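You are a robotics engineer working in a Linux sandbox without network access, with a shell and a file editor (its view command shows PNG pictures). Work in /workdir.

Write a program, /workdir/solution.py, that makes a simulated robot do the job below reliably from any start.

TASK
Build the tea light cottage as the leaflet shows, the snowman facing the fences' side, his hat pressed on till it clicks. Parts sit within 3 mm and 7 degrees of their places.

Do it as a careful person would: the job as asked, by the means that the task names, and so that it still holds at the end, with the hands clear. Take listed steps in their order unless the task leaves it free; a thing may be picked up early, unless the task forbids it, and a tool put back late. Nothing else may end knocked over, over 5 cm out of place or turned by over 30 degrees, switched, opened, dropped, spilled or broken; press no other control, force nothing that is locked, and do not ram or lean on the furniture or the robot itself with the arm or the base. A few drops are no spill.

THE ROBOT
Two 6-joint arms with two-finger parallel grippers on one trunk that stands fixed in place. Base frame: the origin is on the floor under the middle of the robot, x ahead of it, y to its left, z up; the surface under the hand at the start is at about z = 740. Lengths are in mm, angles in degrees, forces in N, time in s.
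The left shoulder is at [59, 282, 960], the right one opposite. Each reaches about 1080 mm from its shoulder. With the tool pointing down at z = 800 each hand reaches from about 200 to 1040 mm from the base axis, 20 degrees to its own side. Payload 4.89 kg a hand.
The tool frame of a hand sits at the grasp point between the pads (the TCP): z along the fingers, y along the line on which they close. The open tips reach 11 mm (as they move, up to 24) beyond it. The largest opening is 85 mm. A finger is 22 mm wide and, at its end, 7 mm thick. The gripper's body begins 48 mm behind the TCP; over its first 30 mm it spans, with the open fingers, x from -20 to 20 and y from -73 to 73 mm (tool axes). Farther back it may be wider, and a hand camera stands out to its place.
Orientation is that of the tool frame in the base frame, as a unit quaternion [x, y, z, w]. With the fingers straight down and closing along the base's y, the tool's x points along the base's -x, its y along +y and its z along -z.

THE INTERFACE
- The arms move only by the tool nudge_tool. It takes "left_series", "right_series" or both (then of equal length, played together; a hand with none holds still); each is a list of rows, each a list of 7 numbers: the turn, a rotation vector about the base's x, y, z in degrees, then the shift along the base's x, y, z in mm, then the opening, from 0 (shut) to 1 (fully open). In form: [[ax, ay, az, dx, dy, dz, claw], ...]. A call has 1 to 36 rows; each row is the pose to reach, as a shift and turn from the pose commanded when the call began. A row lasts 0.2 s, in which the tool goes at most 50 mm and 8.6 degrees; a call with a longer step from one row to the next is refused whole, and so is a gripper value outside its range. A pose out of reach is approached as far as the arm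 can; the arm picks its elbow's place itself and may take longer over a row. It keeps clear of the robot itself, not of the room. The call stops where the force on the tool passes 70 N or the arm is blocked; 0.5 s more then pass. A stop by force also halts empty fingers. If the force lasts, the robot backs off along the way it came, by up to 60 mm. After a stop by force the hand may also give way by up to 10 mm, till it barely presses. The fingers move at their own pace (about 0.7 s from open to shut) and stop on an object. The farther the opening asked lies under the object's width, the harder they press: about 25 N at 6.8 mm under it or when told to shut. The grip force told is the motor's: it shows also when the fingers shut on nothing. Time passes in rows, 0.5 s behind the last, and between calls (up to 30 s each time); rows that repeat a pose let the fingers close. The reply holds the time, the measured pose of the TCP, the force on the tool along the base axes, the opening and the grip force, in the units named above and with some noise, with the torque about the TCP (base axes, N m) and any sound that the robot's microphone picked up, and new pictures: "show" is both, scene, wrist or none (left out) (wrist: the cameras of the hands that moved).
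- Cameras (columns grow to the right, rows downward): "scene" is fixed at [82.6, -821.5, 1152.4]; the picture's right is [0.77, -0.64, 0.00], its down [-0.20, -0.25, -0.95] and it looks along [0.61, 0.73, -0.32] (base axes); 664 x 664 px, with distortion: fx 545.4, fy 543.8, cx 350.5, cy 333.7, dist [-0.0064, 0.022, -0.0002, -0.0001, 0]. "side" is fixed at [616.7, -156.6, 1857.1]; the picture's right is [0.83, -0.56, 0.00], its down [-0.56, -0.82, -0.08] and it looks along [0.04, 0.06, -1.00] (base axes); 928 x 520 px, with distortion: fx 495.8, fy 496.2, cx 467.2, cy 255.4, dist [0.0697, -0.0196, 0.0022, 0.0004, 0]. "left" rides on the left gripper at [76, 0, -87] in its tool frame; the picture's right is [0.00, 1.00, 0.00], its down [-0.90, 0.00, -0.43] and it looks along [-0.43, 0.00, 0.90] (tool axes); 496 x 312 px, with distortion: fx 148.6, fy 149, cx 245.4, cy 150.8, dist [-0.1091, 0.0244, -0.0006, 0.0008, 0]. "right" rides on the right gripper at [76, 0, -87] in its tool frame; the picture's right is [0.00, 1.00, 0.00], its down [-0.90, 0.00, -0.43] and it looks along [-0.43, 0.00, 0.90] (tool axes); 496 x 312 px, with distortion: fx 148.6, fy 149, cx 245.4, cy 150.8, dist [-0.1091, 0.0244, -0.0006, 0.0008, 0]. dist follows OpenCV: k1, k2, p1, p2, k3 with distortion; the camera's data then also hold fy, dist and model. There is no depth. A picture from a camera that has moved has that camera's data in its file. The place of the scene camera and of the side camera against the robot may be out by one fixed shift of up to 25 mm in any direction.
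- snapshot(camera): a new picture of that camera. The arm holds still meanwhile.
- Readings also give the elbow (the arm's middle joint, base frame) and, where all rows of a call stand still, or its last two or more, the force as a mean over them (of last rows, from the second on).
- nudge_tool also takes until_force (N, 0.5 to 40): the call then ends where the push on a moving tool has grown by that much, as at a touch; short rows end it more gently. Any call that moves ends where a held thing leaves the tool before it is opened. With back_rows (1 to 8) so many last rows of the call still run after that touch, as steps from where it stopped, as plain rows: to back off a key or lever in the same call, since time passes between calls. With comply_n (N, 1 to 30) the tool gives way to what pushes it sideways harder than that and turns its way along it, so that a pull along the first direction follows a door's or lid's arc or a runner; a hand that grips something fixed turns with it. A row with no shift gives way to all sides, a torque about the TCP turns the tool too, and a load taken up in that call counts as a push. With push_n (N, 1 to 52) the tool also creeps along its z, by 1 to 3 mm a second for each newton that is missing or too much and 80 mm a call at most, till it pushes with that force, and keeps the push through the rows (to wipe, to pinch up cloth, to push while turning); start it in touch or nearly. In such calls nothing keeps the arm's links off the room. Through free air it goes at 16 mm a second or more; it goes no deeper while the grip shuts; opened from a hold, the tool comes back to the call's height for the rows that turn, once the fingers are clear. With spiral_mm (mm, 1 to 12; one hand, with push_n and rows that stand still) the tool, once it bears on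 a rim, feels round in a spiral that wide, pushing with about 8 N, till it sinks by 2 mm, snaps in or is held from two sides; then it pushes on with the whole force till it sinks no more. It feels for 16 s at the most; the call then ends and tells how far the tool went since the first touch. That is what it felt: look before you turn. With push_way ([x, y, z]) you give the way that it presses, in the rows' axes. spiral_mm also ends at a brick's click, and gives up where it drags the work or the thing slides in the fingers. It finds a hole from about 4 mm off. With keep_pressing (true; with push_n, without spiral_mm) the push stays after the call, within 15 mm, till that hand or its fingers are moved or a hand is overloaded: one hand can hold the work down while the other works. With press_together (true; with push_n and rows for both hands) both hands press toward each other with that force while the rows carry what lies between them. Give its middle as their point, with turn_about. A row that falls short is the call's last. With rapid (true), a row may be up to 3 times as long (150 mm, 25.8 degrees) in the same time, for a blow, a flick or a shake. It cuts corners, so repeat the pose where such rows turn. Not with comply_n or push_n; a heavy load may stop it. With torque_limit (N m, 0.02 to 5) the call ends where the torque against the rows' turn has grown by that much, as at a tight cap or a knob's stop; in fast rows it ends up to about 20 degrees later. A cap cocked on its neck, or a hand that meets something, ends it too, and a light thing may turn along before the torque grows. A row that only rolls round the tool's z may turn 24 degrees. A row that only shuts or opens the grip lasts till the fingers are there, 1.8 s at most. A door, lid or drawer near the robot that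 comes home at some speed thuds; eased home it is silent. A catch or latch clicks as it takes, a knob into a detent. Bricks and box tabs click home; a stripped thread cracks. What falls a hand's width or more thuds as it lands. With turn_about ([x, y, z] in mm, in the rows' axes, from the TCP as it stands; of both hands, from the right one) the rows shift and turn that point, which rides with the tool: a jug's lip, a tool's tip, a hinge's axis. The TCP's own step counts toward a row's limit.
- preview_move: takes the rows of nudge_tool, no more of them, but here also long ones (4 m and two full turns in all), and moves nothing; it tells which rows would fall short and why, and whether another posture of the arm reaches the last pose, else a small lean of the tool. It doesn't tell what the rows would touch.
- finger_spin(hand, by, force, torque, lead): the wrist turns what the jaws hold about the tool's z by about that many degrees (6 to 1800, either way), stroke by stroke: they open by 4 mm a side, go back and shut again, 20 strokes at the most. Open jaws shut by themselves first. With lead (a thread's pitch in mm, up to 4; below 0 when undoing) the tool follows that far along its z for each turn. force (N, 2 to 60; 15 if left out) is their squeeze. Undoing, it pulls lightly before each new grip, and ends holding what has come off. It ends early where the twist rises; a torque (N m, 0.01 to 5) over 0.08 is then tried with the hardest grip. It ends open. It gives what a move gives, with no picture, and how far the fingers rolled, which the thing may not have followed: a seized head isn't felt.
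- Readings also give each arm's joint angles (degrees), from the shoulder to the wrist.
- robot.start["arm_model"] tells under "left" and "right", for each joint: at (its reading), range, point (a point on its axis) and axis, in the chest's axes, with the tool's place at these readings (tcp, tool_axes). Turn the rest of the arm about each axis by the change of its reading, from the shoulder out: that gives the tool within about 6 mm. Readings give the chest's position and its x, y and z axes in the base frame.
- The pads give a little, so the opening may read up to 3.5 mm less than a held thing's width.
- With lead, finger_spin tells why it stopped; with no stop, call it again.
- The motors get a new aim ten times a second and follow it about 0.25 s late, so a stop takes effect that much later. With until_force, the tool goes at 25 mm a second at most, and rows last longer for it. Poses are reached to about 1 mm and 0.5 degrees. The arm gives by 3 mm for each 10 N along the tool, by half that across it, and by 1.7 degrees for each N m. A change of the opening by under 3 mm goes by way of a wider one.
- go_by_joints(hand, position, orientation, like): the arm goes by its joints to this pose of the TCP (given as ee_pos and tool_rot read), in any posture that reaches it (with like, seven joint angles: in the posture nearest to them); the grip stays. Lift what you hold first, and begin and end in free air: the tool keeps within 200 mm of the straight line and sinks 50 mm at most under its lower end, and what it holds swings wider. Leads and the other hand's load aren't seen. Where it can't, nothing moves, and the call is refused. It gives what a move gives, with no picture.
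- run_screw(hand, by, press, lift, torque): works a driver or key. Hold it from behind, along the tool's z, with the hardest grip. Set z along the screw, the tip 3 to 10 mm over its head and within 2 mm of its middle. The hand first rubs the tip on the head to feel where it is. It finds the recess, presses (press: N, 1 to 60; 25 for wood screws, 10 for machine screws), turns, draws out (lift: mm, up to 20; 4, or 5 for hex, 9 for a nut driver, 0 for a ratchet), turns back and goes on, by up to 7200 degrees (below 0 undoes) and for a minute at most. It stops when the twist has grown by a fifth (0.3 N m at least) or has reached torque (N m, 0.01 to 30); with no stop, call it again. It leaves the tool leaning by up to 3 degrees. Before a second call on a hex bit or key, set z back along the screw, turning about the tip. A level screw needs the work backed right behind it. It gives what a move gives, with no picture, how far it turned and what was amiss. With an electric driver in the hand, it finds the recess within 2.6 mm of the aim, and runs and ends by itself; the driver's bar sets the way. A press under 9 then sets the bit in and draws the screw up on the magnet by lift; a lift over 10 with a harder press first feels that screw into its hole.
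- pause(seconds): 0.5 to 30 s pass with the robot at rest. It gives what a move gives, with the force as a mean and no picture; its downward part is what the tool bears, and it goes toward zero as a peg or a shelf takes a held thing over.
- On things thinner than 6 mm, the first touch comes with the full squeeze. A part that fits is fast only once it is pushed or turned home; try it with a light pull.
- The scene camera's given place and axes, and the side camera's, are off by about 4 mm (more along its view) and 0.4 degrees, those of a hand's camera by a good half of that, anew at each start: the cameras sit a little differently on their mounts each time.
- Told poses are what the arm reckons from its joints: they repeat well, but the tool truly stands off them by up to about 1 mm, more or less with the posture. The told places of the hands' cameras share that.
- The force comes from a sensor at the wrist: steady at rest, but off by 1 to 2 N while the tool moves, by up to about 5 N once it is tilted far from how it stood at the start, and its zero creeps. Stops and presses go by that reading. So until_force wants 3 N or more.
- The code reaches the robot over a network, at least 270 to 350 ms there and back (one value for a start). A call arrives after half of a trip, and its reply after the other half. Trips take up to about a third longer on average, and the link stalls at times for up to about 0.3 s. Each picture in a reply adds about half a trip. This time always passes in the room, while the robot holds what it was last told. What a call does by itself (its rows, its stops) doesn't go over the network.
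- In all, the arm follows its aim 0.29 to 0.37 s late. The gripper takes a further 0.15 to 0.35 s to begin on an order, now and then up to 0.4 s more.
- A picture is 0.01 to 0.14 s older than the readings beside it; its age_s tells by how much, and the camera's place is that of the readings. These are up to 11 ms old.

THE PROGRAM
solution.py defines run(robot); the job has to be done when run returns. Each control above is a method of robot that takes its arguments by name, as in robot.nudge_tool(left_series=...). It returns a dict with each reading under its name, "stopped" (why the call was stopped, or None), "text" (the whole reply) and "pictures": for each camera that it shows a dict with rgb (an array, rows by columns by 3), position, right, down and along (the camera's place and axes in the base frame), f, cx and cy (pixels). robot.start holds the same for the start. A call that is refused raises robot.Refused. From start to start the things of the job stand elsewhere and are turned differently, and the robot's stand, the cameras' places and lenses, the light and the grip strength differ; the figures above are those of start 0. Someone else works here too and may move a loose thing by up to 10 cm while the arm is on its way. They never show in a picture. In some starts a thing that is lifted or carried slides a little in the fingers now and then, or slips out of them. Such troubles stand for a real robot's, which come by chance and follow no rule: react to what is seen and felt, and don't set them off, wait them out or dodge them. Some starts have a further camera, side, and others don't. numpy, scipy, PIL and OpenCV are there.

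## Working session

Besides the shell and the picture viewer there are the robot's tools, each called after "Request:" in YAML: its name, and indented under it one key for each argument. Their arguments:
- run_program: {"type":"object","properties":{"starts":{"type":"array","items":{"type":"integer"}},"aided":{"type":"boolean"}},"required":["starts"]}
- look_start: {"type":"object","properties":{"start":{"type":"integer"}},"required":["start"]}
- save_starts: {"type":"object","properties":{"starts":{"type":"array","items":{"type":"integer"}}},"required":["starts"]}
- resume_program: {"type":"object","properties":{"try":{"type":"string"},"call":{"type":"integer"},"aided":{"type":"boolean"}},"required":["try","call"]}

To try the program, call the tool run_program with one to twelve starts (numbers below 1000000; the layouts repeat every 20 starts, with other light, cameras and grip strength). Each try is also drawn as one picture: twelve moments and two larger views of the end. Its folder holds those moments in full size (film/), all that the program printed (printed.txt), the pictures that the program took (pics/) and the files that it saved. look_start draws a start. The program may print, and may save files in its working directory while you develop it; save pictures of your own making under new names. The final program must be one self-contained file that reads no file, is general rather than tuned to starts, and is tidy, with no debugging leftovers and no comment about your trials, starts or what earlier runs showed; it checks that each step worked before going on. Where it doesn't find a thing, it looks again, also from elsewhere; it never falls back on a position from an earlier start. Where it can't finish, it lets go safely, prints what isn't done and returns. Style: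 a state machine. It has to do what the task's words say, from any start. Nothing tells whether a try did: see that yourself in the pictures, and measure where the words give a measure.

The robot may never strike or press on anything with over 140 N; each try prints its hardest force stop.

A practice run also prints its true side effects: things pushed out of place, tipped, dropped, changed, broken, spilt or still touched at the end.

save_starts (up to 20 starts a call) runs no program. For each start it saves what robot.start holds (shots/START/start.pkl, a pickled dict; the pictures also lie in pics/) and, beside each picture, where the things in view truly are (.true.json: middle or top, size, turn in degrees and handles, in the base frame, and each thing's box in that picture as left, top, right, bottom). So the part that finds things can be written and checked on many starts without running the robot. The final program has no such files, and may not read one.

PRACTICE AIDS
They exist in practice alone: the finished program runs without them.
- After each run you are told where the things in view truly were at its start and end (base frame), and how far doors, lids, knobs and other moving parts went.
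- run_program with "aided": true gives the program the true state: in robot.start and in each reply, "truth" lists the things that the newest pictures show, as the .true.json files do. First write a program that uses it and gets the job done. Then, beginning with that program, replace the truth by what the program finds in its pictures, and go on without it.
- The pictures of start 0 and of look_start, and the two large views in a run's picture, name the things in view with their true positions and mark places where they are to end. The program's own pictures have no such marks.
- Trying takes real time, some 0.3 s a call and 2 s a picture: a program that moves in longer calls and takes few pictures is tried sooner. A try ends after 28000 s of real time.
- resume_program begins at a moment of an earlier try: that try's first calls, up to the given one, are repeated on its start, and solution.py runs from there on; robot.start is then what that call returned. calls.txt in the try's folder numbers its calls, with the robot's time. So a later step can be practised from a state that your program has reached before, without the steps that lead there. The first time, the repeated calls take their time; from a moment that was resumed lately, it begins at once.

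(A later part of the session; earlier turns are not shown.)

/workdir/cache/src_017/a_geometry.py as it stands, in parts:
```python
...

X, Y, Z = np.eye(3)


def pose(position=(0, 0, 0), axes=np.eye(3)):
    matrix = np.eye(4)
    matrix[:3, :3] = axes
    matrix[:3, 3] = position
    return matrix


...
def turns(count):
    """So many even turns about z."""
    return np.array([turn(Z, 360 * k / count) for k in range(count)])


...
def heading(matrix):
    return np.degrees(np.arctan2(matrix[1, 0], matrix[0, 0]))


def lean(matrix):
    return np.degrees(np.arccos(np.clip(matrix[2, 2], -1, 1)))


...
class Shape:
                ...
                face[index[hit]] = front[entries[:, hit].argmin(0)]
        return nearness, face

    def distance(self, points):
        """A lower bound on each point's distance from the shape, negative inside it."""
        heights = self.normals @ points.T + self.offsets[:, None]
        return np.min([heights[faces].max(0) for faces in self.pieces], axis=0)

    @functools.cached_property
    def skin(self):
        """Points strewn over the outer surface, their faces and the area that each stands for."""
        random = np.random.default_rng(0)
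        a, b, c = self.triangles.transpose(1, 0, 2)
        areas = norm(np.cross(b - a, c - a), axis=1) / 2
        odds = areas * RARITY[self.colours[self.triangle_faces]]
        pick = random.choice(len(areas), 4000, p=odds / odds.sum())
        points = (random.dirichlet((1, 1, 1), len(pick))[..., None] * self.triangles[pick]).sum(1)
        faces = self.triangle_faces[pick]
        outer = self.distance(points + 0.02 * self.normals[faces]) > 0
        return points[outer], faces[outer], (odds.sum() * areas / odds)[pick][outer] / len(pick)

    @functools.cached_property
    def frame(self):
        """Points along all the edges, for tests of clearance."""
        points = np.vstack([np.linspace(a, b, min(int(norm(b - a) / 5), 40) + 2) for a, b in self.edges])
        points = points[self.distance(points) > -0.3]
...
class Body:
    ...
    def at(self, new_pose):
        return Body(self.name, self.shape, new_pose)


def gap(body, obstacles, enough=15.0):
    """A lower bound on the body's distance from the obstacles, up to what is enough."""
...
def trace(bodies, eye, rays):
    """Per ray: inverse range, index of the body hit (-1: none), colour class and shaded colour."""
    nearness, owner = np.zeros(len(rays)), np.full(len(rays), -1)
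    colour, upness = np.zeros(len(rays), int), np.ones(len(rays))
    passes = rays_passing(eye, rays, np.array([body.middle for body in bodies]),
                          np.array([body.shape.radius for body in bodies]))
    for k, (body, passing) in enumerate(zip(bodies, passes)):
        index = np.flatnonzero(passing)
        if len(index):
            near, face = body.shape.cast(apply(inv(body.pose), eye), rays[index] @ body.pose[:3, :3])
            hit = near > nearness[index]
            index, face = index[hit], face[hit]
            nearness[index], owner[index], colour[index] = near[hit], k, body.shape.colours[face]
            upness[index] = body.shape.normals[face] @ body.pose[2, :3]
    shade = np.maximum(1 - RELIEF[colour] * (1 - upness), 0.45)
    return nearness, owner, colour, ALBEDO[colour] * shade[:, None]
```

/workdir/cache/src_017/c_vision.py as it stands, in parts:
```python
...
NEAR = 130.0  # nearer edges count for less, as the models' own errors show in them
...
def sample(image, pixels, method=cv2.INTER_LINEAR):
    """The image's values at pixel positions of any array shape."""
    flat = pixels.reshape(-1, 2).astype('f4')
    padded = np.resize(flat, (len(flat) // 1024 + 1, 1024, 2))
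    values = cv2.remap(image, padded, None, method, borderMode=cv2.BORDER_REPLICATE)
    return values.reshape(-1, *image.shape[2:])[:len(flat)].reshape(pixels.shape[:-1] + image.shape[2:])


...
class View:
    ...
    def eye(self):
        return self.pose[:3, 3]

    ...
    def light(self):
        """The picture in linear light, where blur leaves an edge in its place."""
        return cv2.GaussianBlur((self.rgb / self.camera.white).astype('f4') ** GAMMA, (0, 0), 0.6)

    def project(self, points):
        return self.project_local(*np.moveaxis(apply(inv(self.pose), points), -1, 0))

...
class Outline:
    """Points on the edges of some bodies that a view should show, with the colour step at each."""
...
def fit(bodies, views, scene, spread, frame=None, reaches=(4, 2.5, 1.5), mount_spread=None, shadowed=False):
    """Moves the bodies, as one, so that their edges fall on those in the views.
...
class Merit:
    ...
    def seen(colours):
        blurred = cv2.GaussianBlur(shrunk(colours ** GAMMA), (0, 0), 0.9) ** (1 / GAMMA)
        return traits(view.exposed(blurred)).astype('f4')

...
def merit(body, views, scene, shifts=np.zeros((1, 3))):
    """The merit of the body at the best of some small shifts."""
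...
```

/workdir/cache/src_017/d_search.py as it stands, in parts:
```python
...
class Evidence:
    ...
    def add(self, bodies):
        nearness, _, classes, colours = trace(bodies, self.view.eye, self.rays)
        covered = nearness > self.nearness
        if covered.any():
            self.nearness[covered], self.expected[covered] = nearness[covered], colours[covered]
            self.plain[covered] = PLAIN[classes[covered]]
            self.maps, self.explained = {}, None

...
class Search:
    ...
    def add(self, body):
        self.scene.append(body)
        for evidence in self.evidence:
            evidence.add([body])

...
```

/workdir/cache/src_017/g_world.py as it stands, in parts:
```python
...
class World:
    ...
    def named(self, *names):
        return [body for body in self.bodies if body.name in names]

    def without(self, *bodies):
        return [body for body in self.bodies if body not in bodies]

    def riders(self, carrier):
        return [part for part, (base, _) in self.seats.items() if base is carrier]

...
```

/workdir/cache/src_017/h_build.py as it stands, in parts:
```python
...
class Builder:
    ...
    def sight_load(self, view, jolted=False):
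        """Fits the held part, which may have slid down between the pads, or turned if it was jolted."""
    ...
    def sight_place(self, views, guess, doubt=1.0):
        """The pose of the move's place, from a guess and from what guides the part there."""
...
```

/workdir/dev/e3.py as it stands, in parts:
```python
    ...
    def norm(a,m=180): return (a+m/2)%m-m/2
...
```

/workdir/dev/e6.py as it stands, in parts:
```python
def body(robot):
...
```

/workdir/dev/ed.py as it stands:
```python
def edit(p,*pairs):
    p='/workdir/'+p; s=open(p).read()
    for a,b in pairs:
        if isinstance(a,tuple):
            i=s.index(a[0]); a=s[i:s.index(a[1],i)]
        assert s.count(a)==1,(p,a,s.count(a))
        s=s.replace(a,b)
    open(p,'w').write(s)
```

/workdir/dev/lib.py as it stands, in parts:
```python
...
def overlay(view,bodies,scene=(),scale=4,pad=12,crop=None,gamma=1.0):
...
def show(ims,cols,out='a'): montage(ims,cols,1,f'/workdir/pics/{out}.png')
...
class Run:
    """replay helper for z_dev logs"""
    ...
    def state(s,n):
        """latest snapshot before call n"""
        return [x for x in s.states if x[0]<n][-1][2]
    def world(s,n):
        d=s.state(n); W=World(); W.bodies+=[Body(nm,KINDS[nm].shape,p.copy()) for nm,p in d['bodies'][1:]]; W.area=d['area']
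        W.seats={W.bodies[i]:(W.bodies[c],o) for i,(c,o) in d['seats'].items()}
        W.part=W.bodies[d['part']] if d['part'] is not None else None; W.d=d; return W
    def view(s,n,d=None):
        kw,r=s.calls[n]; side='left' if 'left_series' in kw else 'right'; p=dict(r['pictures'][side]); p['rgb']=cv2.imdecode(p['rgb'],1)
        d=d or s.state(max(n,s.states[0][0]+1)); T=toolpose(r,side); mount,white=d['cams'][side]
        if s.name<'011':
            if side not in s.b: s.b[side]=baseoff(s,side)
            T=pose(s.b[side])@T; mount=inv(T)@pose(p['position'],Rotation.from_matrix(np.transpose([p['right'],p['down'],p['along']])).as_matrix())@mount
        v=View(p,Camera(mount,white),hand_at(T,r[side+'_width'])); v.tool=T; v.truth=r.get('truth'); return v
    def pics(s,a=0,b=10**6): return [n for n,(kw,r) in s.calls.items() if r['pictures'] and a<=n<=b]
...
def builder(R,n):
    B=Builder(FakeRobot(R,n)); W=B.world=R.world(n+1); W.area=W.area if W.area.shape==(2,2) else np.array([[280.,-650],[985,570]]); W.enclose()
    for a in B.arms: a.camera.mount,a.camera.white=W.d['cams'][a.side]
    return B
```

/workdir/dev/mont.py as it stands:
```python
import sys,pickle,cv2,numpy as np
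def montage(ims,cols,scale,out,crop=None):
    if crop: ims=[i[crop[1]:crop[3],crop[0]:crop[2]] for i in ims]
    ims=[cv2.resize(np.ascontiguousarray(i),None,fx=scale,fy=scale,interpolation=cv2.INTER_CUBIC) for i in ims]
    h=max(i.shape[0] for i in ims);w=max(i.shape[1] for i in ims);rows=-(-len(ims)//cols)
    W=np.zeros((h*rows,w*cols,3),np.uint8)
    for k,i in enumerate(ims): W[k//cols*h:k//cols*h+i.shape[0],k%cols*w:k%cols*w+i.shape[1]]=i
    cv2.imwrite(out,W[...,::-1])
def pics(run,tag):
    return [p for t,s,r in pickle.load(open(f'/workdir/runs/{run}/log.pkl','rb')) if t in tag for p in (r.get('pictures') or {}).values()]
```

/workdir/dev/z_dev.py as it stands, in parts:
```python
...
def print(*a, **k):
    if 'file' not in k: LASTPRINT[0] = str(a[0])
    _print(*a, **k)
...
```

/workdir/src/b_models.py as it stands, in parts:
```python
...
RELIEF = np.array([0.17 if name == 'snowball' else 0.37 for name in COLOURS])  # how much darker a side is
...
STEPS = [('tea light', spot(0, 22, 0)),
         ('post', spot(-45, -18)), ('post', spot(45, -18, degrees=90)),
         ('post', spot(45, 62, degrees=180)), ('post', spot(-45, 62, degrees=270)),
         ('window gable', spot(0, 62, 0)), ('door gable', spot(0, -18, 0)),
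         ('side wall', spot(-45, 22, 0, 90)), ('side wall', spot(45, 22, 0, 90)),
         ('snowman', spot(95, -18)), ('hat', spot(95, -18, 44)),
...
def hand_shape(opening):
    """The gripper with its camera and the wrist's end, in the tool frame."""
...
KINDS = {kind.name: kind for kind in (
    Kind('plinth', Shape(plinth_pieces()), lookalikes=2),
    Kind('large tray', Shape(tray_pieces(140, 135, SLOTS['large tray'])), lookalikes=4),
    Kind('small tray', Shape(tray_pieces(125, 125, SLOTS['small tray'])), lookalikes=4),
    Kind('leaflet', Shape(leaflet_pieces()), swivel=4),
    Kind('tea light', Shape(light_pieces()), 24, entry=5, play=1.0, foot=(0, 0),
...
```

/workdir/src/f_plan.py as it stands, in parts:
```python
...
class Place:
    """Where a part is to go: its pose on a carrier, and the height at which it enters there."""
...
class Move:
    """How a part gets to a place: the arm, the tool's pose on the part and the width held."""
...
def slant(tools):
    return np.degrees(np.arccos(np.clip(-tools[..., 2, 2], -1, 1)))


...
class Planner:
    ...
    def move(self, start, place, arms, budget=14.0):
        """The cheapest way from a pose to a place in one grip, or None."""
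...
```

View /workdir/pics/a.png

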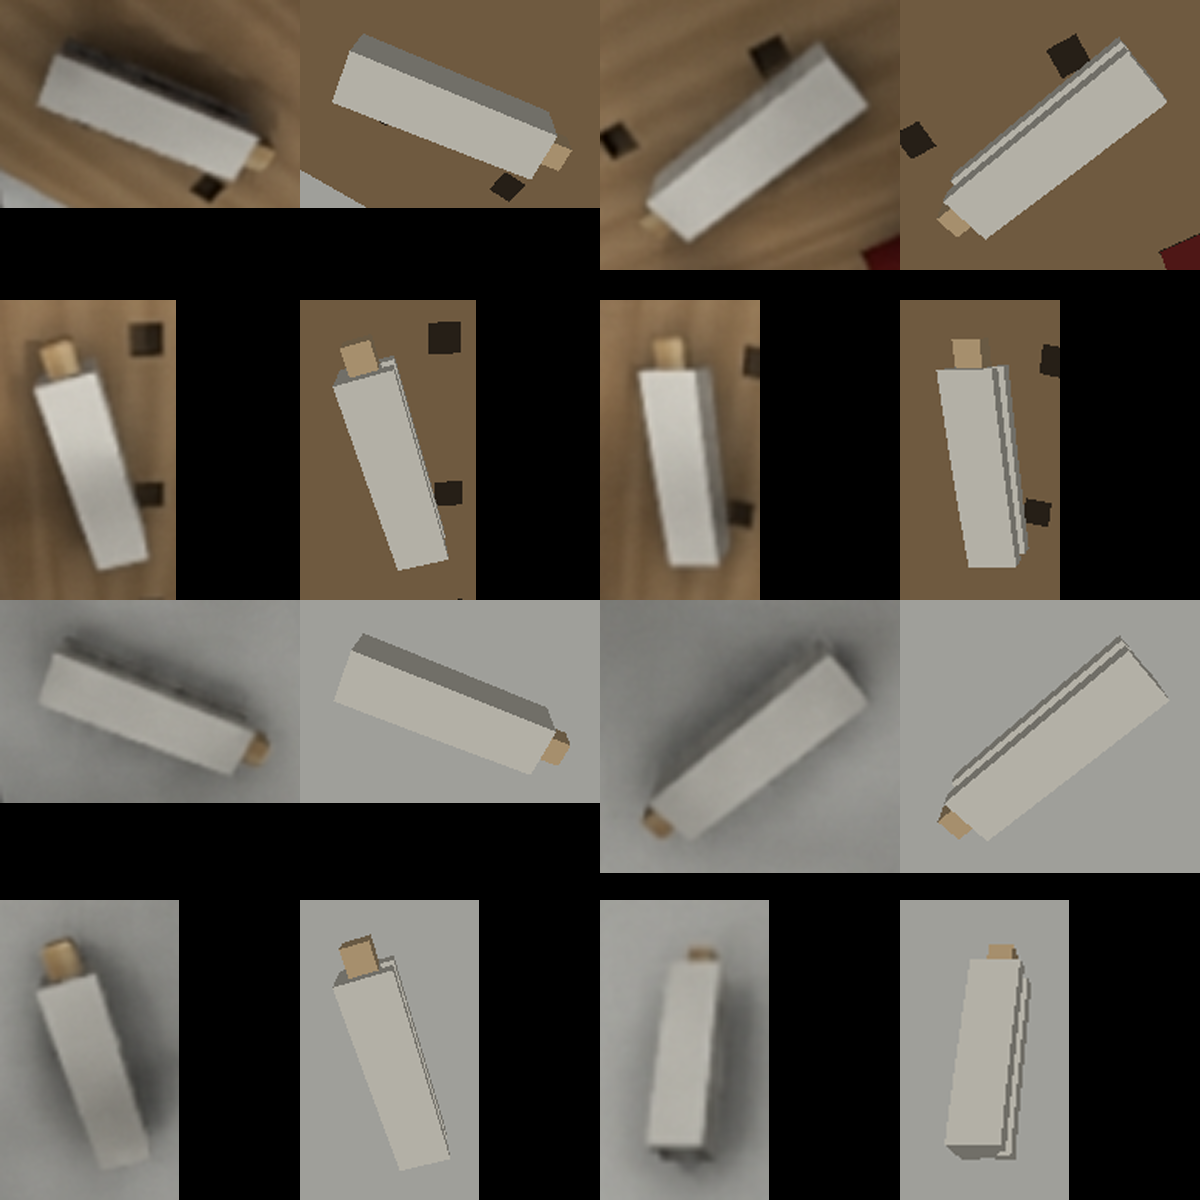

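```bash
cd /workdir/dev && export OMP_NUM_THREADS=1 OPENBLAS_NUM_THREADS=1 && cat > p4.py <<'E'
from ed import edit
edit('src/a_geometry.py',
("""    @functools.cached_property
    def skin(self):""",'''    @functools.cached_property
    def lighting(self):
        """Per face, how much light gets to it: little in a narrow gap."""
        centres = np.array([self.triangles[self.triangle_faces == face].mean((0, 1))
                            for face in range(len(self.normals))])
        free, *beyond = (self.distance(centres + way * self.normals) > 0 for way in (0.5, 5, 8))
        return np.where(free & ~np.all(beyond, axis=0), GAP_LIGHT[0], 1)

    @functools.cached_property
    def skin(self):'''),
("colour, upness = np.zeros(len(rays), int), np.ones(len(rays))","colour, upness, light = np.zeros(len(rays), int), np.ones(len(rays)), np.ones(len(rays))"),
("upness[index] = body.shape.normals[face] @ body.pose[2, :3]","upness[index], light[index] = body.shape.normals[face] @ body.pose[2, :3], body.shape.lighting[face]"),
("shade = np.maximum(1 - RELIEF[colour] * (1 - upness), 0.45)","shade = np.clip(1 - RELIEF[colour] * (1 - upness), 0.45, None).clip(0, light)"),
("X, Y, Z = np.eye(3)","X, Y, Z = np.eye(3)\nGAP_LIGHT = [0.45]"))
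E
python3 p4.py; cat > t70.py <<'E'
from lib import *
import os
names=[n for n in sorted(os.listdir('/workdir/runs')) if n[:3] in('014','015','016','017') and os.path.exists(f'/workdir/runs/{n}/log.pkl')]
S=[]
for name in names:
    Q=Run(name); seen=set()
    for i,(n,s,d) in enumerate(Q.states):
        if s=='look' and d['part'] is not None and d['bodies'][d['part']][0]=='post':
            W=Q.world(n+1); p=W.part; ly=lean(p.pose)>45
            if not ly and ('u' in seen or name<'017'): continue
            if not ly: seen.add('u')
            a=Q.states[i-1][0]; nxt=[dd for m,k,dd in Q.states[i+1:] if k in('check','recover')][0]
            kinds=[k for m,k,dd in Q.states[i+1:] if k in('check','recover')]
            S.append((f"{name} {n} {'lying' if ly else 'up'} then {kinds[0]}",W,p,[Q.view(m) for m in Q.pics(a+1,n)]))
        if s=='check' and name>='017' and len(d['built'])==3 and 'p' not in seen:
            seen.add('p'); W=Q.world(n+1); S.append((f'{name} {n} placed',W,W.bodies[d['built'][-1]],[Q.view(m) for m in Q.pics(0,n)[-1:]]))
for t,W,p,V in S:
    o=[]
    for L in (1,.55,.4,.3):
        GAP_LIGHT[0]=L; p.shape.__dict__.pop('lighting',None)
        g=np.array([merit(p.at(p.pose@r),V,W.without(p)).gain for r in turns(4)]); o.append((g[1:]-g[0]).round(1).tolist())
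    print(t,*o)
for k in KINDS.values(): print(k.name,(k.shape.lighting<1).sum(),len(k.shape.lighting),end='; ')
t=time.time(); print((hand_shape(40).lighting<1).sum(),time.time()-t)
E
python3 t70.py
```

```text
014_start15 100 lying then check [-5.6, -9.3, -3.7] [0.1, -3.8, -3.9] [-0.6, -4.6, -4.0] [-1.4, -5.3, -4.0]
014_start15 116 lying then recover [-4.1, -7.3, -3.2] [0.1, -3.2, -3.3] [-0.3, -3.7, -3.4] [-0.8, -4.1, -3.4]
016_start30 92 lying then recover [-19.0, -32.5, -13.6] [-19.6, -15.6, 3.9] [-20.3, -8.9, 11.5] [-20.2, -3.9, 16.4]
016_start30 156 lying then recover [-25.2, -32.5, -7.3] [-28.5, -28.1, 0.3] [-32.1, -34.0, -2.0] [-33.3, -39.1, -5.9]
016_start30 181 lying then recover [-2.9, -21.6, -18.8] [1.0, -19.3, -20.4] [3.1, -19.1, -22.2] [4.9, -17.7, -22.6]
017_start20 44 up then check [-7.2, -13.0, -5.8] [-9.3, -15.7, -6.5] [-12.3, -20.7, -8.5] [-13.6, -23.8, -10.4]
017_start20 76 placed [-0.4, -2.6, -2.2] [-3.0, -7.3, -4.2] [-7.1, -14.1, -7.0] [-8.9, -17.0, -8.0]
017_start21 44 up then check [-9.1, -16.4, -7.4] [-11.5, -19.4, -8.1] [-15.0, -25.0, -10.3] [-16.6, -28.5, -12.3]
017_start21 74 placed [-1.7, -2.8, -1.1] [-2.6, -4.5, -1.9] [-5.3, -9.9, -4.5] [-7.8, -14.8, -6.9]
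017_start22 44 up then check [-5.6, -11.9, -6.4] [-7.3, -14.4, -7.2] [-9.6, -19.0, -9.6] [-10.4, -21.8, -11.6]
017_start22 74 placed [-1.6, -2.7, -1.1] [-2.5, -4.6, -2.1] [-5.2, -10.6, -5.3] [-7.7, -16.0, -8.2]
017_start22 115 lying then recover [-9.3, -30.2, -20.8] [-12.9, -7.3, 5.6] [-19.8, -4.5, 15.2] [-23.9, -3.3, 20.6]
017_start22 138 lying then recover [-8.7, -15.4, -6.7] [-11.7, -10.4, 1.2] [-17.4, -14.7, 2.7] [-20.8, -18.2, 2.7]
017_start22 155 lying then recover [-7.8, -16.8, -9.0] [-10.7, -8.9, 1.8] [-16.4, -11.9, 4.5] [-19.8, -14.5, 5.4]
017_start24 44 up then check [-5.6, -11.2, -5.7] [-7.3, -13.6, -6.4] [-9.5, -17.8, -8.5] [-10.2, -20.3, -10.3]
017_start24 73 placed [-1.1, -1.7, -0.6] [-2.0, -3.5, -1.4] [-4.8, -8.9, -4.0] [-7.3, -13.9, -6.4]
017_start29 43 up then check [-5.8, -10.9, -5.1] [-7.2, -13.0, -5.9] [-9.0, -16.9, -8.0] [-9.4, -19.2, -10.0]
017_start29 74 placed [-1.7, -3.0, -1.2] [-2.1, -4.0, -1.8] [-3.8, -7.9, -3.9] [-5.5, -11.6, -5.9]
017_start30 43 up then check [-6.7, -12.5, -5.8] [-8.6, -15.1, -6.6] [-11.4, -20.2, -9.0] [-12.5, -23.4, -11.1]
017_start30 73 placed [-2.5, -3.8, -1.3] [-3.0, -5.1, -2.1] [-4.9, -9.6, -4.7] [-6.9, -14.1, -7.0]
plinth 0 172; large tray 0 36; small tray 0 54; leaflet 0 102; tea light 0 52; post 4 30; window gable 0 41; door gable 0 29; side wall 0 36; snowman 2 240; hat 0 44; roof 1 29; chimney 0 18; fir 0 30; fence 8 53; 6 0.014621973037719727
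```

```bash
cd /workdir/dev && export OMP_NUM_THREADS=1 OPENBLAS_NUM_THREADS=1 && awk '/=== 15 fence/{f=1} f' ../runs/017_start30/dev.txt | cut -c1-200 | head -16; awk '/=== 5 window/{f=1} f' ../runs/017_start22/dev.txt | cut -c1-160 | grep -v F-STOP | head -52;  cat > t71.py <<'E'
from lib import *
import collections
res=collections.defaultdict(list)
for name in ('017_start22','017_start21','017_start29','017_start30'):
    Q=Run(name); seen=set()
    for i,(n,s,d) in enumerate(Q.states):
        if s=='carry' and d['part'] is not None and len(d['built']) not in seen and Q.calls[n][1]['pictures']:
            st=len(d['built']); nm=d['bodies'][d['part']][0]
            if nm not in('window gable','door gable','side wall','post','fence') or lean(d['offset'])>1 or norm(d['offset'][:3,3]-STEPS[st][1][:3,3])>1: continue
            seen.add(st); out=[]
            for L in (1,.35):
                GAP_LIGHT[0]=L
                for k in KINDS.values(): k.shape.__dict__.pop('lighting',None)
                B=builder(Q,n); v=Q.view(n); p=B.world.part; arm=B.arm=[a for a in B.arms if a.side==d['side']][0]
                arm.load=p; arm.first_grip=d['first_grip']; B.move=Move(p,Place(B.plinth,d['offset'],KINDS[nm].entry,True),arm,None,0,0)
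                B.sight_load(v); g=B.sight_place([v],B.move.place.pose); out.append((p.pose,g))
            res[nm].append(np.r_[(inv(out[0][0])@out[1][0])[:3,3],(inv(out[0][1])@out[1][1])[:3,3],heading(inv(out[0][1])@out[1][1])])
for k,v in res.items(): print(k,np.mean(v,0),np.abs(v).max(0))
E
python3 t71.py
```

```text
c373 choose->LOOK 0s === 15 fence right cost 2.1 final True
    settle fence sh0.42 [ 550.6 -249.8  746.1] 90 l0
    settle fence sh0.42 [ 550.6 -249.8  746.1] 90 l0
    settle fence sh0.42 [ 550.6 -249.8  746.1] -90 l0
    settle fence sh0.23 [ 573.9 -248.5  758.9] -91 l90
    settle fence sh0.42 [ 550.6 -249.8  746.1] 90 l0
    best fence sh0.23 g12 [ 573.9 -248.4  759. ] l90 2s
    settle fence sh0.23 [ 573.9 -248.3  758.9] -91 l90
c375 look->PICK 6s [ 550.5 -249.8  746.4] l0 [err [-0.5  0.1  0.9] yaw 0 tilt 0/0] slant 0 w6
c380 pick->CARRY 0s w 5.9
    load foot[ 0.   0.2 -0.2] rot[0.  0.  0.4] [err [-0.3  0.1 -0.1] yaw -1 tilt 0/1]
    place d[-0.1  0.1  0.1] q0.64
    load foot[ 0.1  0.2 -0.5] rot[0.  0.  0.4] [err [-0.2  0.   0.1] yaw 0 tilt 0/1]
c385 recover->CARRY 0s Step 16: the plinth is not where it was.
    load foot[ 0.   0.2 -0.2] rot[0.  0.  0.4] [err [-0.2  0.   0.1] yaw 0 tilt 0/1]
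    place d[0.4 0.1 0.2] q0.60
c192 choose->LOOK 0s === 5 window gable left cost 2.1 final True
c196 look->PICK 0s [690.2 355.1 746.1] l0 [err [1.2 0.  0.1] yaw -0 tilt 0/0] slant 0 w6
c201 pick->CARRY 0s w 6.0
    load foot[-0.2  0.1 -0.4] rot[ 0.  -0.1  0.4] [err [ 0.7 -0.5  0.4] yaw -1 tilt 0/0]
    place d[ 0.3  0.4 -0.2] q0.86
    load foot[-0.   1.2 -0.6] rot[-0.3 -0.  -0.2] [err [ 1.5 -0.8  0.3] yaw -0 tilt 1/0]
    place d[ 0.4  0.5 -0.3] q0.89
      landed [ 0.2  1.  72.7] -0.2 f3
    load foot[ 0.1  1.4 -0.7] rot[-0.3  0.  -0.4] [err [1.6 0.1 0.7] yaw 1 tilt 0/0]
c207 seat->ALIGN 0s height 79.6 side [-0.2  1.4] 0.0
    load foot[ 0.1  0.  -0.2] rot[ 0.   0.  -0.2] [err [ 1.3 -0.1  0.9] yaw 1 tilt 0/0]
    place d[-0.1  0.5 -0.3] q0.89
      landed [ 0.1  0.7 73.1] 0.2 f3
      landed [ 0.1  1.  73. ] 0.2 f5
    load foot[ 0.1 -0.  -0.3] rot[ 0.1  0.  -0.3] [err [ 1.5 -0.   1. ] yaw 1 tilt 0/0]
c213 seat->ALIGN 0s height 78.9 side [0.5 0.2] 0.3
    load foot[-0.1  0.  -0.1] rot[ 0. -0. -0.] [err [1.4 0.2 1.5] yaw 0 tilt 0/0]
    place d[-0.3  0.5 -0.3] q0.90
      landed [ 0.5  0.3 76.1] -0.2 f3
c217 seat->ALIGN 0s height 81.9 side [0.2 0.5] -0.2
    load foot[-0.1 -0.   0. ] rot[ 0. -0. -0.] [err [1.7 0.2 0.7] yaw 0 tilt 0/0]
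    place d[-0.3  0.6 -0.4] q0.89
      landed [-0.4  0.  75.9] -0.2 f3
c221 seat->ALIGN 0s height 81.8 side [-0.9  0.2] -0.2
    load foot[-0.1 -0.   0.1] rot[ 0.  -0.1  0. ] [err [ 1.7 -0.3  0.7] yaw 0 tilt 0/0]
    place d[-0.1  0.5 -0.4] q0.90
      landed [ 0.1 -0.5 76. ] -0.2 f3
c225 seat->ALIGN 0s height 81.5 side [ 0.  -0.4] -0.2
    load foot[-0.1 -0.   0.1] rot[ 0. -0.  0.] [err [ 1.6 -0.2  0.8] yaw 0 tilt 0/0]
    place d[-0.1  0.5 -0.4] q0.89
      landed [-0.1 -0.6 76.2] 0.2 f3
c229 seat->ALIGN 0s height 82.3 side [ 0.1 -0.6] 0.2
    load foot[-0.1 -0.   0.1] rot[ 0.  -0.1  0. ] [err [ 1.4 -0.5  1.4] yaw 1 tilt 0/0]
    place d[ 0.5  0.4 -0.4] q0.89
      landed [-0.5  0.8 72.9] 0.7 f3
      landed [-0.1  1.1  1.3] 0.7 f6
c235 seat->CHECK 0s height 1.3 side [-0.1  1.1] 0.7
    place d[ 0.2  0.7 -0.5] q0.80
    placed window gable d0.9 a0.2 [ 0.  -0.4  0.8] [-0.   0.   0.2] q0.71
    in_place True sh0.94
c238 check->CHOOSE 0s 
c238 choose->LOOK 0s === 6 door gable left cost 1.5 final True
c240 look->PICK 0s [716.7 237.3 745.8] l0 [err [ 1.7 -0.7 -0.2] yaw -0 tilt 0/0] slant 0 w6
c245 pick->CARRY 0s w 6.0
    c246 [] z986.7 F[-0.7, -0.7, 0.9] T[0.09, -0.08, -0.01] w0.0 stopped in row 12 (left hand): the held thing left the tool; the commanded pose is now the meas
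c247 recover->SEARCH 0s Step 7: the door gable has slipped.
    best door gable sh0.96 g6998 [698.6 192.1 759. ] l90 4s
c250 search->CHOOSE 5s 
c250 choose->LOOK 1s === 6 door gable left cost 9.6 final False
    settle door gable sh0.94 [698.3 192.4 759.5] 100 l90
    settle door gable sh0.94 [698.3 192.4 759.4] 100 l90
c256 look->PICK 3s [698.3 192.4 759.4] l90 [err [ 0.5 -0.3  0.4] yaw -0 tilt 90/90] slant 30 w78
post [-0.  0. -0. -0.  0.  0. -0.] [0. 0. 0. 0. 0. 0. 0.]
window gable [ 0.   -0.    0.   -0.    0.01  0.   -0.  ] [0.   0.   0.   0.01 0.02 0.01 0.01]
door gable [ 0.    0.   -0.    0.02  0.02 -0.01  0.02] [0.   0.   0.   0.03 0.04 0.01 0.02]
side wall [-0.    0.    0.   -0.   -0.01 -0.   -0.  ] [0.   0.   0.   0.01 0.05 0.02 0.02]
fence [ 0. -0.  0. -0. -0.  0. -0.] [0.   0.   0.   0.02 0.01 0.01 0.01]
```

```bash
cd /workdir/dev && export OMP_NUM_THREADS=1 OPENBLAS_NUM_THREADS=1 && cat > p5.py <<'E'
from ed import edit
edit('src/a_geometry.py',("\nGAP_LIGHT = [0.45]",""),("GAP_LIGHT[0]","0.35"),
("shade = np.clip(1 - RELIEF[colour] * (1 - upness), 0.45, None).clip(0, light)","shade = np.minimum(np.maximum(1 - RELIEF[colour] * (1 - upness), 0.45), light)"))
E
python3 p5.py; cat > t72.py <<'E'
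from lib import *
Q=Run('017_start22'); ims=[]
for n in Q.pics(201,208):
    W=Q.world(n+1); v=Q.view(n); p=W.part; d=Q.state(203); p.pose=v.tool@inv(W.d['grip'])
    g=p.at(v.tool@inv(Q.state(202)['grip']))
    ims+=[overlay(v,[p],W.without(p),scale=4,crop=(205,20,285,300)),overlay(v,[g],W.without(p),scale=4,crop=(205,20,285,300))]
show(ims[:4],4)
Q=Run('017_start30'); 
for n in Q.pics(381,383):
    W=Q.world(382); v=Q.view(n); pl=W.named('plinth')[0]; W.part.pose=v.tool@inv(W.d['grip'])
    group = [body for body in (pl, *W.riders(pl)) if body.name not in ('roof', 'chimney')]
    seen=[b.at(b.pose) for b in group]; q=fit(seen,[v],W.without(*group),(3,3,1,.15,.15,2)); print(n,q,(inv(pl.pose)@seen[0].pose)[:3,3],heading(inv(pl.pose)@seen[0].pose))
E
python3 t72.py
```

```text
382 0.5598817114076597 [-0.26 -0.11 -0.64] -0.0833358005458307
383 0.3989890863199805 [-0.47 -0.16 -0.47] -0.07787212498354323
```

View /workdir/pics/a.png

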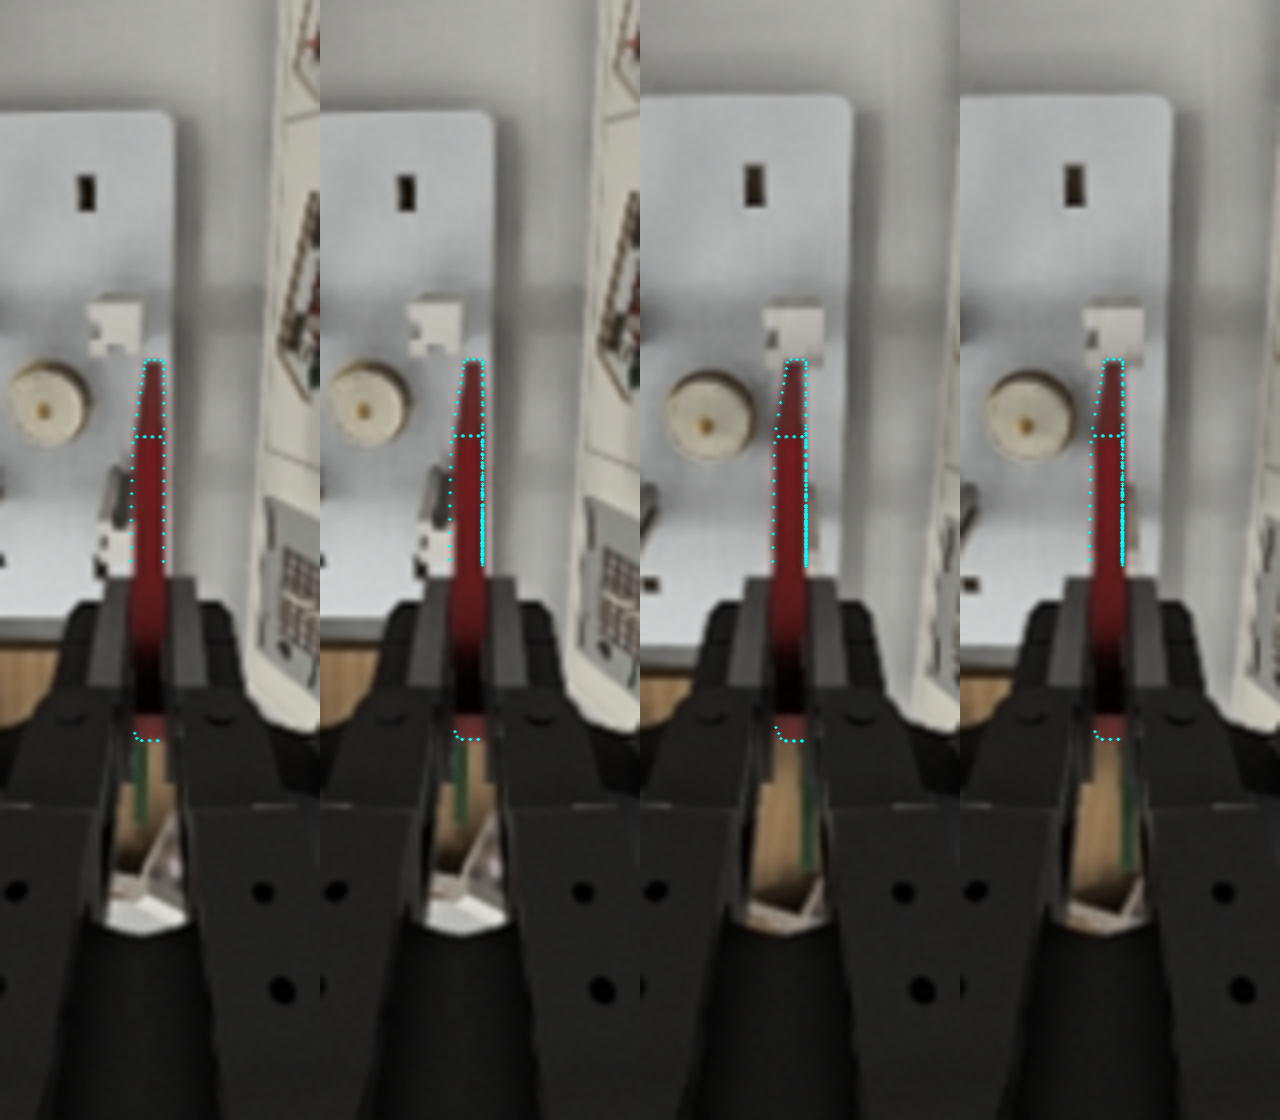

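```bash
cd /workdir/dev && export OMP_NUM_THREADS=1 OPENBLAS_NUM_THREADS=1 && cat > t73.py <<'E'
from lib import *
import collections,os
_init=Outline.__init__; DENS=[0]
def init(s,*a,**k):
    _init(s,*a,**k)
    if DENS[0] and len(s.points):
        px=s.view.project(s.points); sh=s.share/np.minimum(norm(s.points-s.view.eye,axis=1)/NEAR,1)**4
        im=np.zeros(s.view.size[::-1],'f4'); np.add.at(im,tuple(px.round().astype(int).T[::-1]),sh)
        s.share=s.share/np.maximum(sample(cv2.blur(im,(3,3))*9,px)/2,1)
Outline.__init__=init
res=collections.defaultdict(list)
for name in sys.argv[1:]:
    Q=Run(name); cnt=collections.Counter()
    for i,(n,s,d) in enumerate(Q.states):
        if s=='pick': fg=d['first_grip']
        if s in('carry','align') and d['part'] is not None and Q.calls[n][1]['pictures']:
            st=len(d['built']); nm=d['bodies'][d['part']][0]; cnt[st]+=1
            if cnt[st]>2 or lean(d['offset'])>1 or norm(d['offset'][:3,3]-STEPS[st][1][:3,3])>1 or slant(Q.view(n).tool)>20: continue
            out=[]
            for L in (0,1):
                DENS[0]=L
                B=builder(Q,n); v=Q.view(n); p=B.world.part; arm=B.arm=[a for a in B.arms if a.side==d['side']][0]
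                arm.load=p; arm.first_grip=fg; B.move=Move(p,Place(B.plinth,d['offset'],KINDS[nm].entry,True),arm,None,0,0)
                B.sight_load(v); g=B.sight_place([v],B.move.place.pose)
                out.append(np.r_[arm.tool[:3,:3].T@(p.pose-arm.tool@inv(fg))[:3,3],(inv(B.move.place.pose)@g)[:3,3]])
            res[nm].append(out)
            if np.abs(out[0]-out[1]).max()>0.5 or abs(out[1][1])>.6: print(name,n,nm,*out)
for k,v in res.items(): v=np.array(v); print(k,len(v),'med',np.median(v[:,0],0),np.median(v[:,1],0),'sd',v[:,0].std(0),v[:,1].std(0))
E
(timeout 560 python3 t73.py 017_start22 017_start21 016_start32 015_start11 > /tmp/a.txt & timeout 560 python3 t73.py 017_start29 017_start30 017_start24 016_start33 > /tmp/b.txt; wait); cat /tmp/a.txt /tmp/b.txt
```

```text
017_start22 203 window gable [-0.01  1.22 -0.55  0.36  0.48 -0.4 ] [-0.11  0.15 -0.33  0.35  0.49 -0.4 ]
017_start21 178 side wall [-0.01  0.04  5.   -0.32 -0.01 -0.25] [-0.2   0.04  5.76 -0.32 -0.03 -0.25]
016_start32 212 hat [-0.03  0.08 -0.57  0.68  0.24  0.01] [-0.02  0.04 -0.43  0.14  0.33 -0.01]
tea light 8 med [-0.09  0.07 -0.11 -0.15 -0.    0.23] [-0.03  0.06 -0.19 -0.14 -0.01  0.21] sd [0.03 0.12 0.15 0.37 0.18 0.11] [0.05 0.1  0.2  0.37 0.17 0.1 ]
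post 30 med [-0.14  0.17 -0.19  0.05 -0.13  0.22] [-0.14  0.17 -0.19  0.04 -0.14  0.21] sd [0.07 0.06 1.42 0.31 0.35 0.15] [0.07 0.06 1.41 0.31 0.34 0.14]
window gable 8 med [-0.1   0.08 -0.6  -0.06  0.04 -0.15] [-0.12  0.08 -0.49 -0.07  0.03 -0.12] sd [0.09 0.38 0.69 0.36 0.44 0.1 ] [0.08 0.04 0.71 0.36 0.45 0.11]
side wall 16 med [-0.08  0.13 -0.01  0.   -0.03 -0.11] [-0.09  0.13 -0.07 -0.   -0.03 -0.09] sd [0.05 0.06 1.76 0.35 0.39 0.13] [0.05 0.07 1.89 0.34 0.39 0.13]
snowman 6 med [-0.07  0.15  0.06 -0.03 -0.43  0.22] [-0.12  0.12  0.02 -0.03 -0.43  0.24] sd [0.1  0.07 0.21 0.17 0.36 0.18] [0.09 0.02 0.32 0.18 0.36 0.17]
hat 8 med [-0.04  0.04 -0.26 -0.03  0.22  0.01] [-0.03  0.03 -0.29  0.06  0.21  0.01] sd [0.03 0.02 0.53 0.39 0.34 0.03] [0.01 0.01 0.48 0.28 0.32 0.02]
roof 8 med [-0.2   0.08  0.8  -0.49 -0.22  0.15] [-0.22  0.09  0.87 -0.49 -0.22  0.14] sd [0.14 0.22 2.88 0.5  0.24 0.12] [0.13 0.22 2.85 0.5  0.24 0.12]
chimney 8 med [-0.04  0.1  -0.28  0.07 -0.46  0.2 ] [-0.04  0.1  -0.28  0.07 -0.46  0.19] sd [0.03 0.02 0.85 0.72 0.4  0.11] [0.03 0.02 0.85 0.71 0.42 0.1 ]
fir 16 med [-0.05  0.1   0.13 -0.06 -0.01  0.2 ] [-0.05  0.11  0.13 -0.06  0.01  0.2 ] sd [0.06 0.1  0.27 0.36 0.23 0.14] [0.07 0.1  0.26 0.35 0.24 0.14]
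fence 14 med [0.   0.14 0.04 0.28 0.12 0.15] [ 0.01  0.13 -0.04  0.28  0.11  0.14] sd [0.09 0.05 0.31 0.32 0.28 0.13] [0.06 0.04 0.28 0.31 0.28 0.12]
door gable 6 med [ 0.    0.04 -0.28 -0.29  0.01 -0.19] [-0.01  0.04 -0.37 -0.28  0.01 -0.19] sd [0.1  0.05 0.31 0.47 0.37 0.13] [0.08 0.05 0.32 0.47 0.36 0.12]
016_start33 132 door gable [-0.11  0.08  6.86 -0.94 -0.69 -0.19] [-0.27  0.09  7.45 -0.95 -0.66 -0.17]
tea light 8 med [-0.06  0.07  0.02  0.11  0.07  0.17] [-0.09  0.07  0.03  0.12  0.08  0.17] sd [0.07 0.02 0.28 0.19 0.16 0.11] [0.08 0.02 0.34 0.19 0.17 0.11]
post 32 med [-0.16  0.12 -0.06 -0.07  0.07  0.22] [-0.17  0.11 -0.06 -0.05  0.06  0.19] sd [0.05 0.07 0.98 0.62 0.65 0.15] [0.05 0.06 0.97 0.62 0.64 0.14]
window gable 8 med [ 0.04  0.09 -0.67  0.28  0.1  -0.18] [ 0.03  0.09 -0.61  0.27  0.12 -0.19] sd [0.14 0.03 0.46 0.73 0.73 0.15] [0.11 0.03 0.43 0.74 0.77 0.12]
door gable 8 med [ 0.08  0.09 -0.32 -0.44 -0.68 -0.17] [ 0.06  0.09 -0.13 -0.45 -0.67 -0.15] sd [0.14 0.03 2.83 0.66 0.44 0.09] [0.16 0.03 2.94 0.65 0.43 0.08]
side wall 16 med [-0.1   0.15 -0.09  0.29  0.42 -0.14] [-0.11  0.15 -0.08  0.3   0.45 -0.13] sd [0.09 0.05 2.14 0.44 0.63 0.2 ] [0.09 0.05 2.14 0.44 0.64 0.19]
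snowman 6 med [-0.05  0.18  0.05 -0.07 -0.16  0.21] [-0.04  0.15  0.02 -0.06 -0.16  0.21] sd [0.02 0.06 0.15 0.24 0.05 0.1 ] [0.02 0.05 0.14 0.24 0.04 0.1 ]
hat 6 med [-0.05  0.04 -0.11 -0.29 -0.15  0.06] [-0.03  0.03 -0.09 -0.31 -0.18  0.05] sd [0.04 0.03 0.19 0.23 0.2  0.02] [0.01 0.02 0.22 0.21 0.19 0.02]
roof 8 med [-0.14 -0.01  0.58 -0.14 -0.05  0.09] [-0.17 -0.    0.54 -0.15 -0.07  0.08] sd [0.03 0.03 0.29 0.18 0.06 0.07] [0.04 0.03 0.24 0.18 0.06 0.07]
chimney 8 med [-0.04  0.09 -0.45  0.58 -0.5   0.22] [-0.04  0.09 -0.45  0.58 -0.54  0.22] sd [0.04 0.05 0.4  0.31 0.45 0.11] [0.04 0.05 0.4  0.32 0.46 0.11]
fir 16 med [-0.    0.07  0.11 -0.08 -0.01  0.13] [-0.02  0.07  0.11 -0.08 -0.03  0.12] sd [0.06 0.05 0.35 0.3  0.22 0.07] [0.06 0.05 0.32 0.29 0.21 0.07]
fence 16 med [-0.04  0.11 -0.24  0.07  0.13  0.07] [-0.01  0.11 -0.24  0.09  0.15  0.06] sd [0.06 0.04 0.21 0.24 0.32 0.11] [0.04 0.04 0.18 0.23 0.31 0.11]
```

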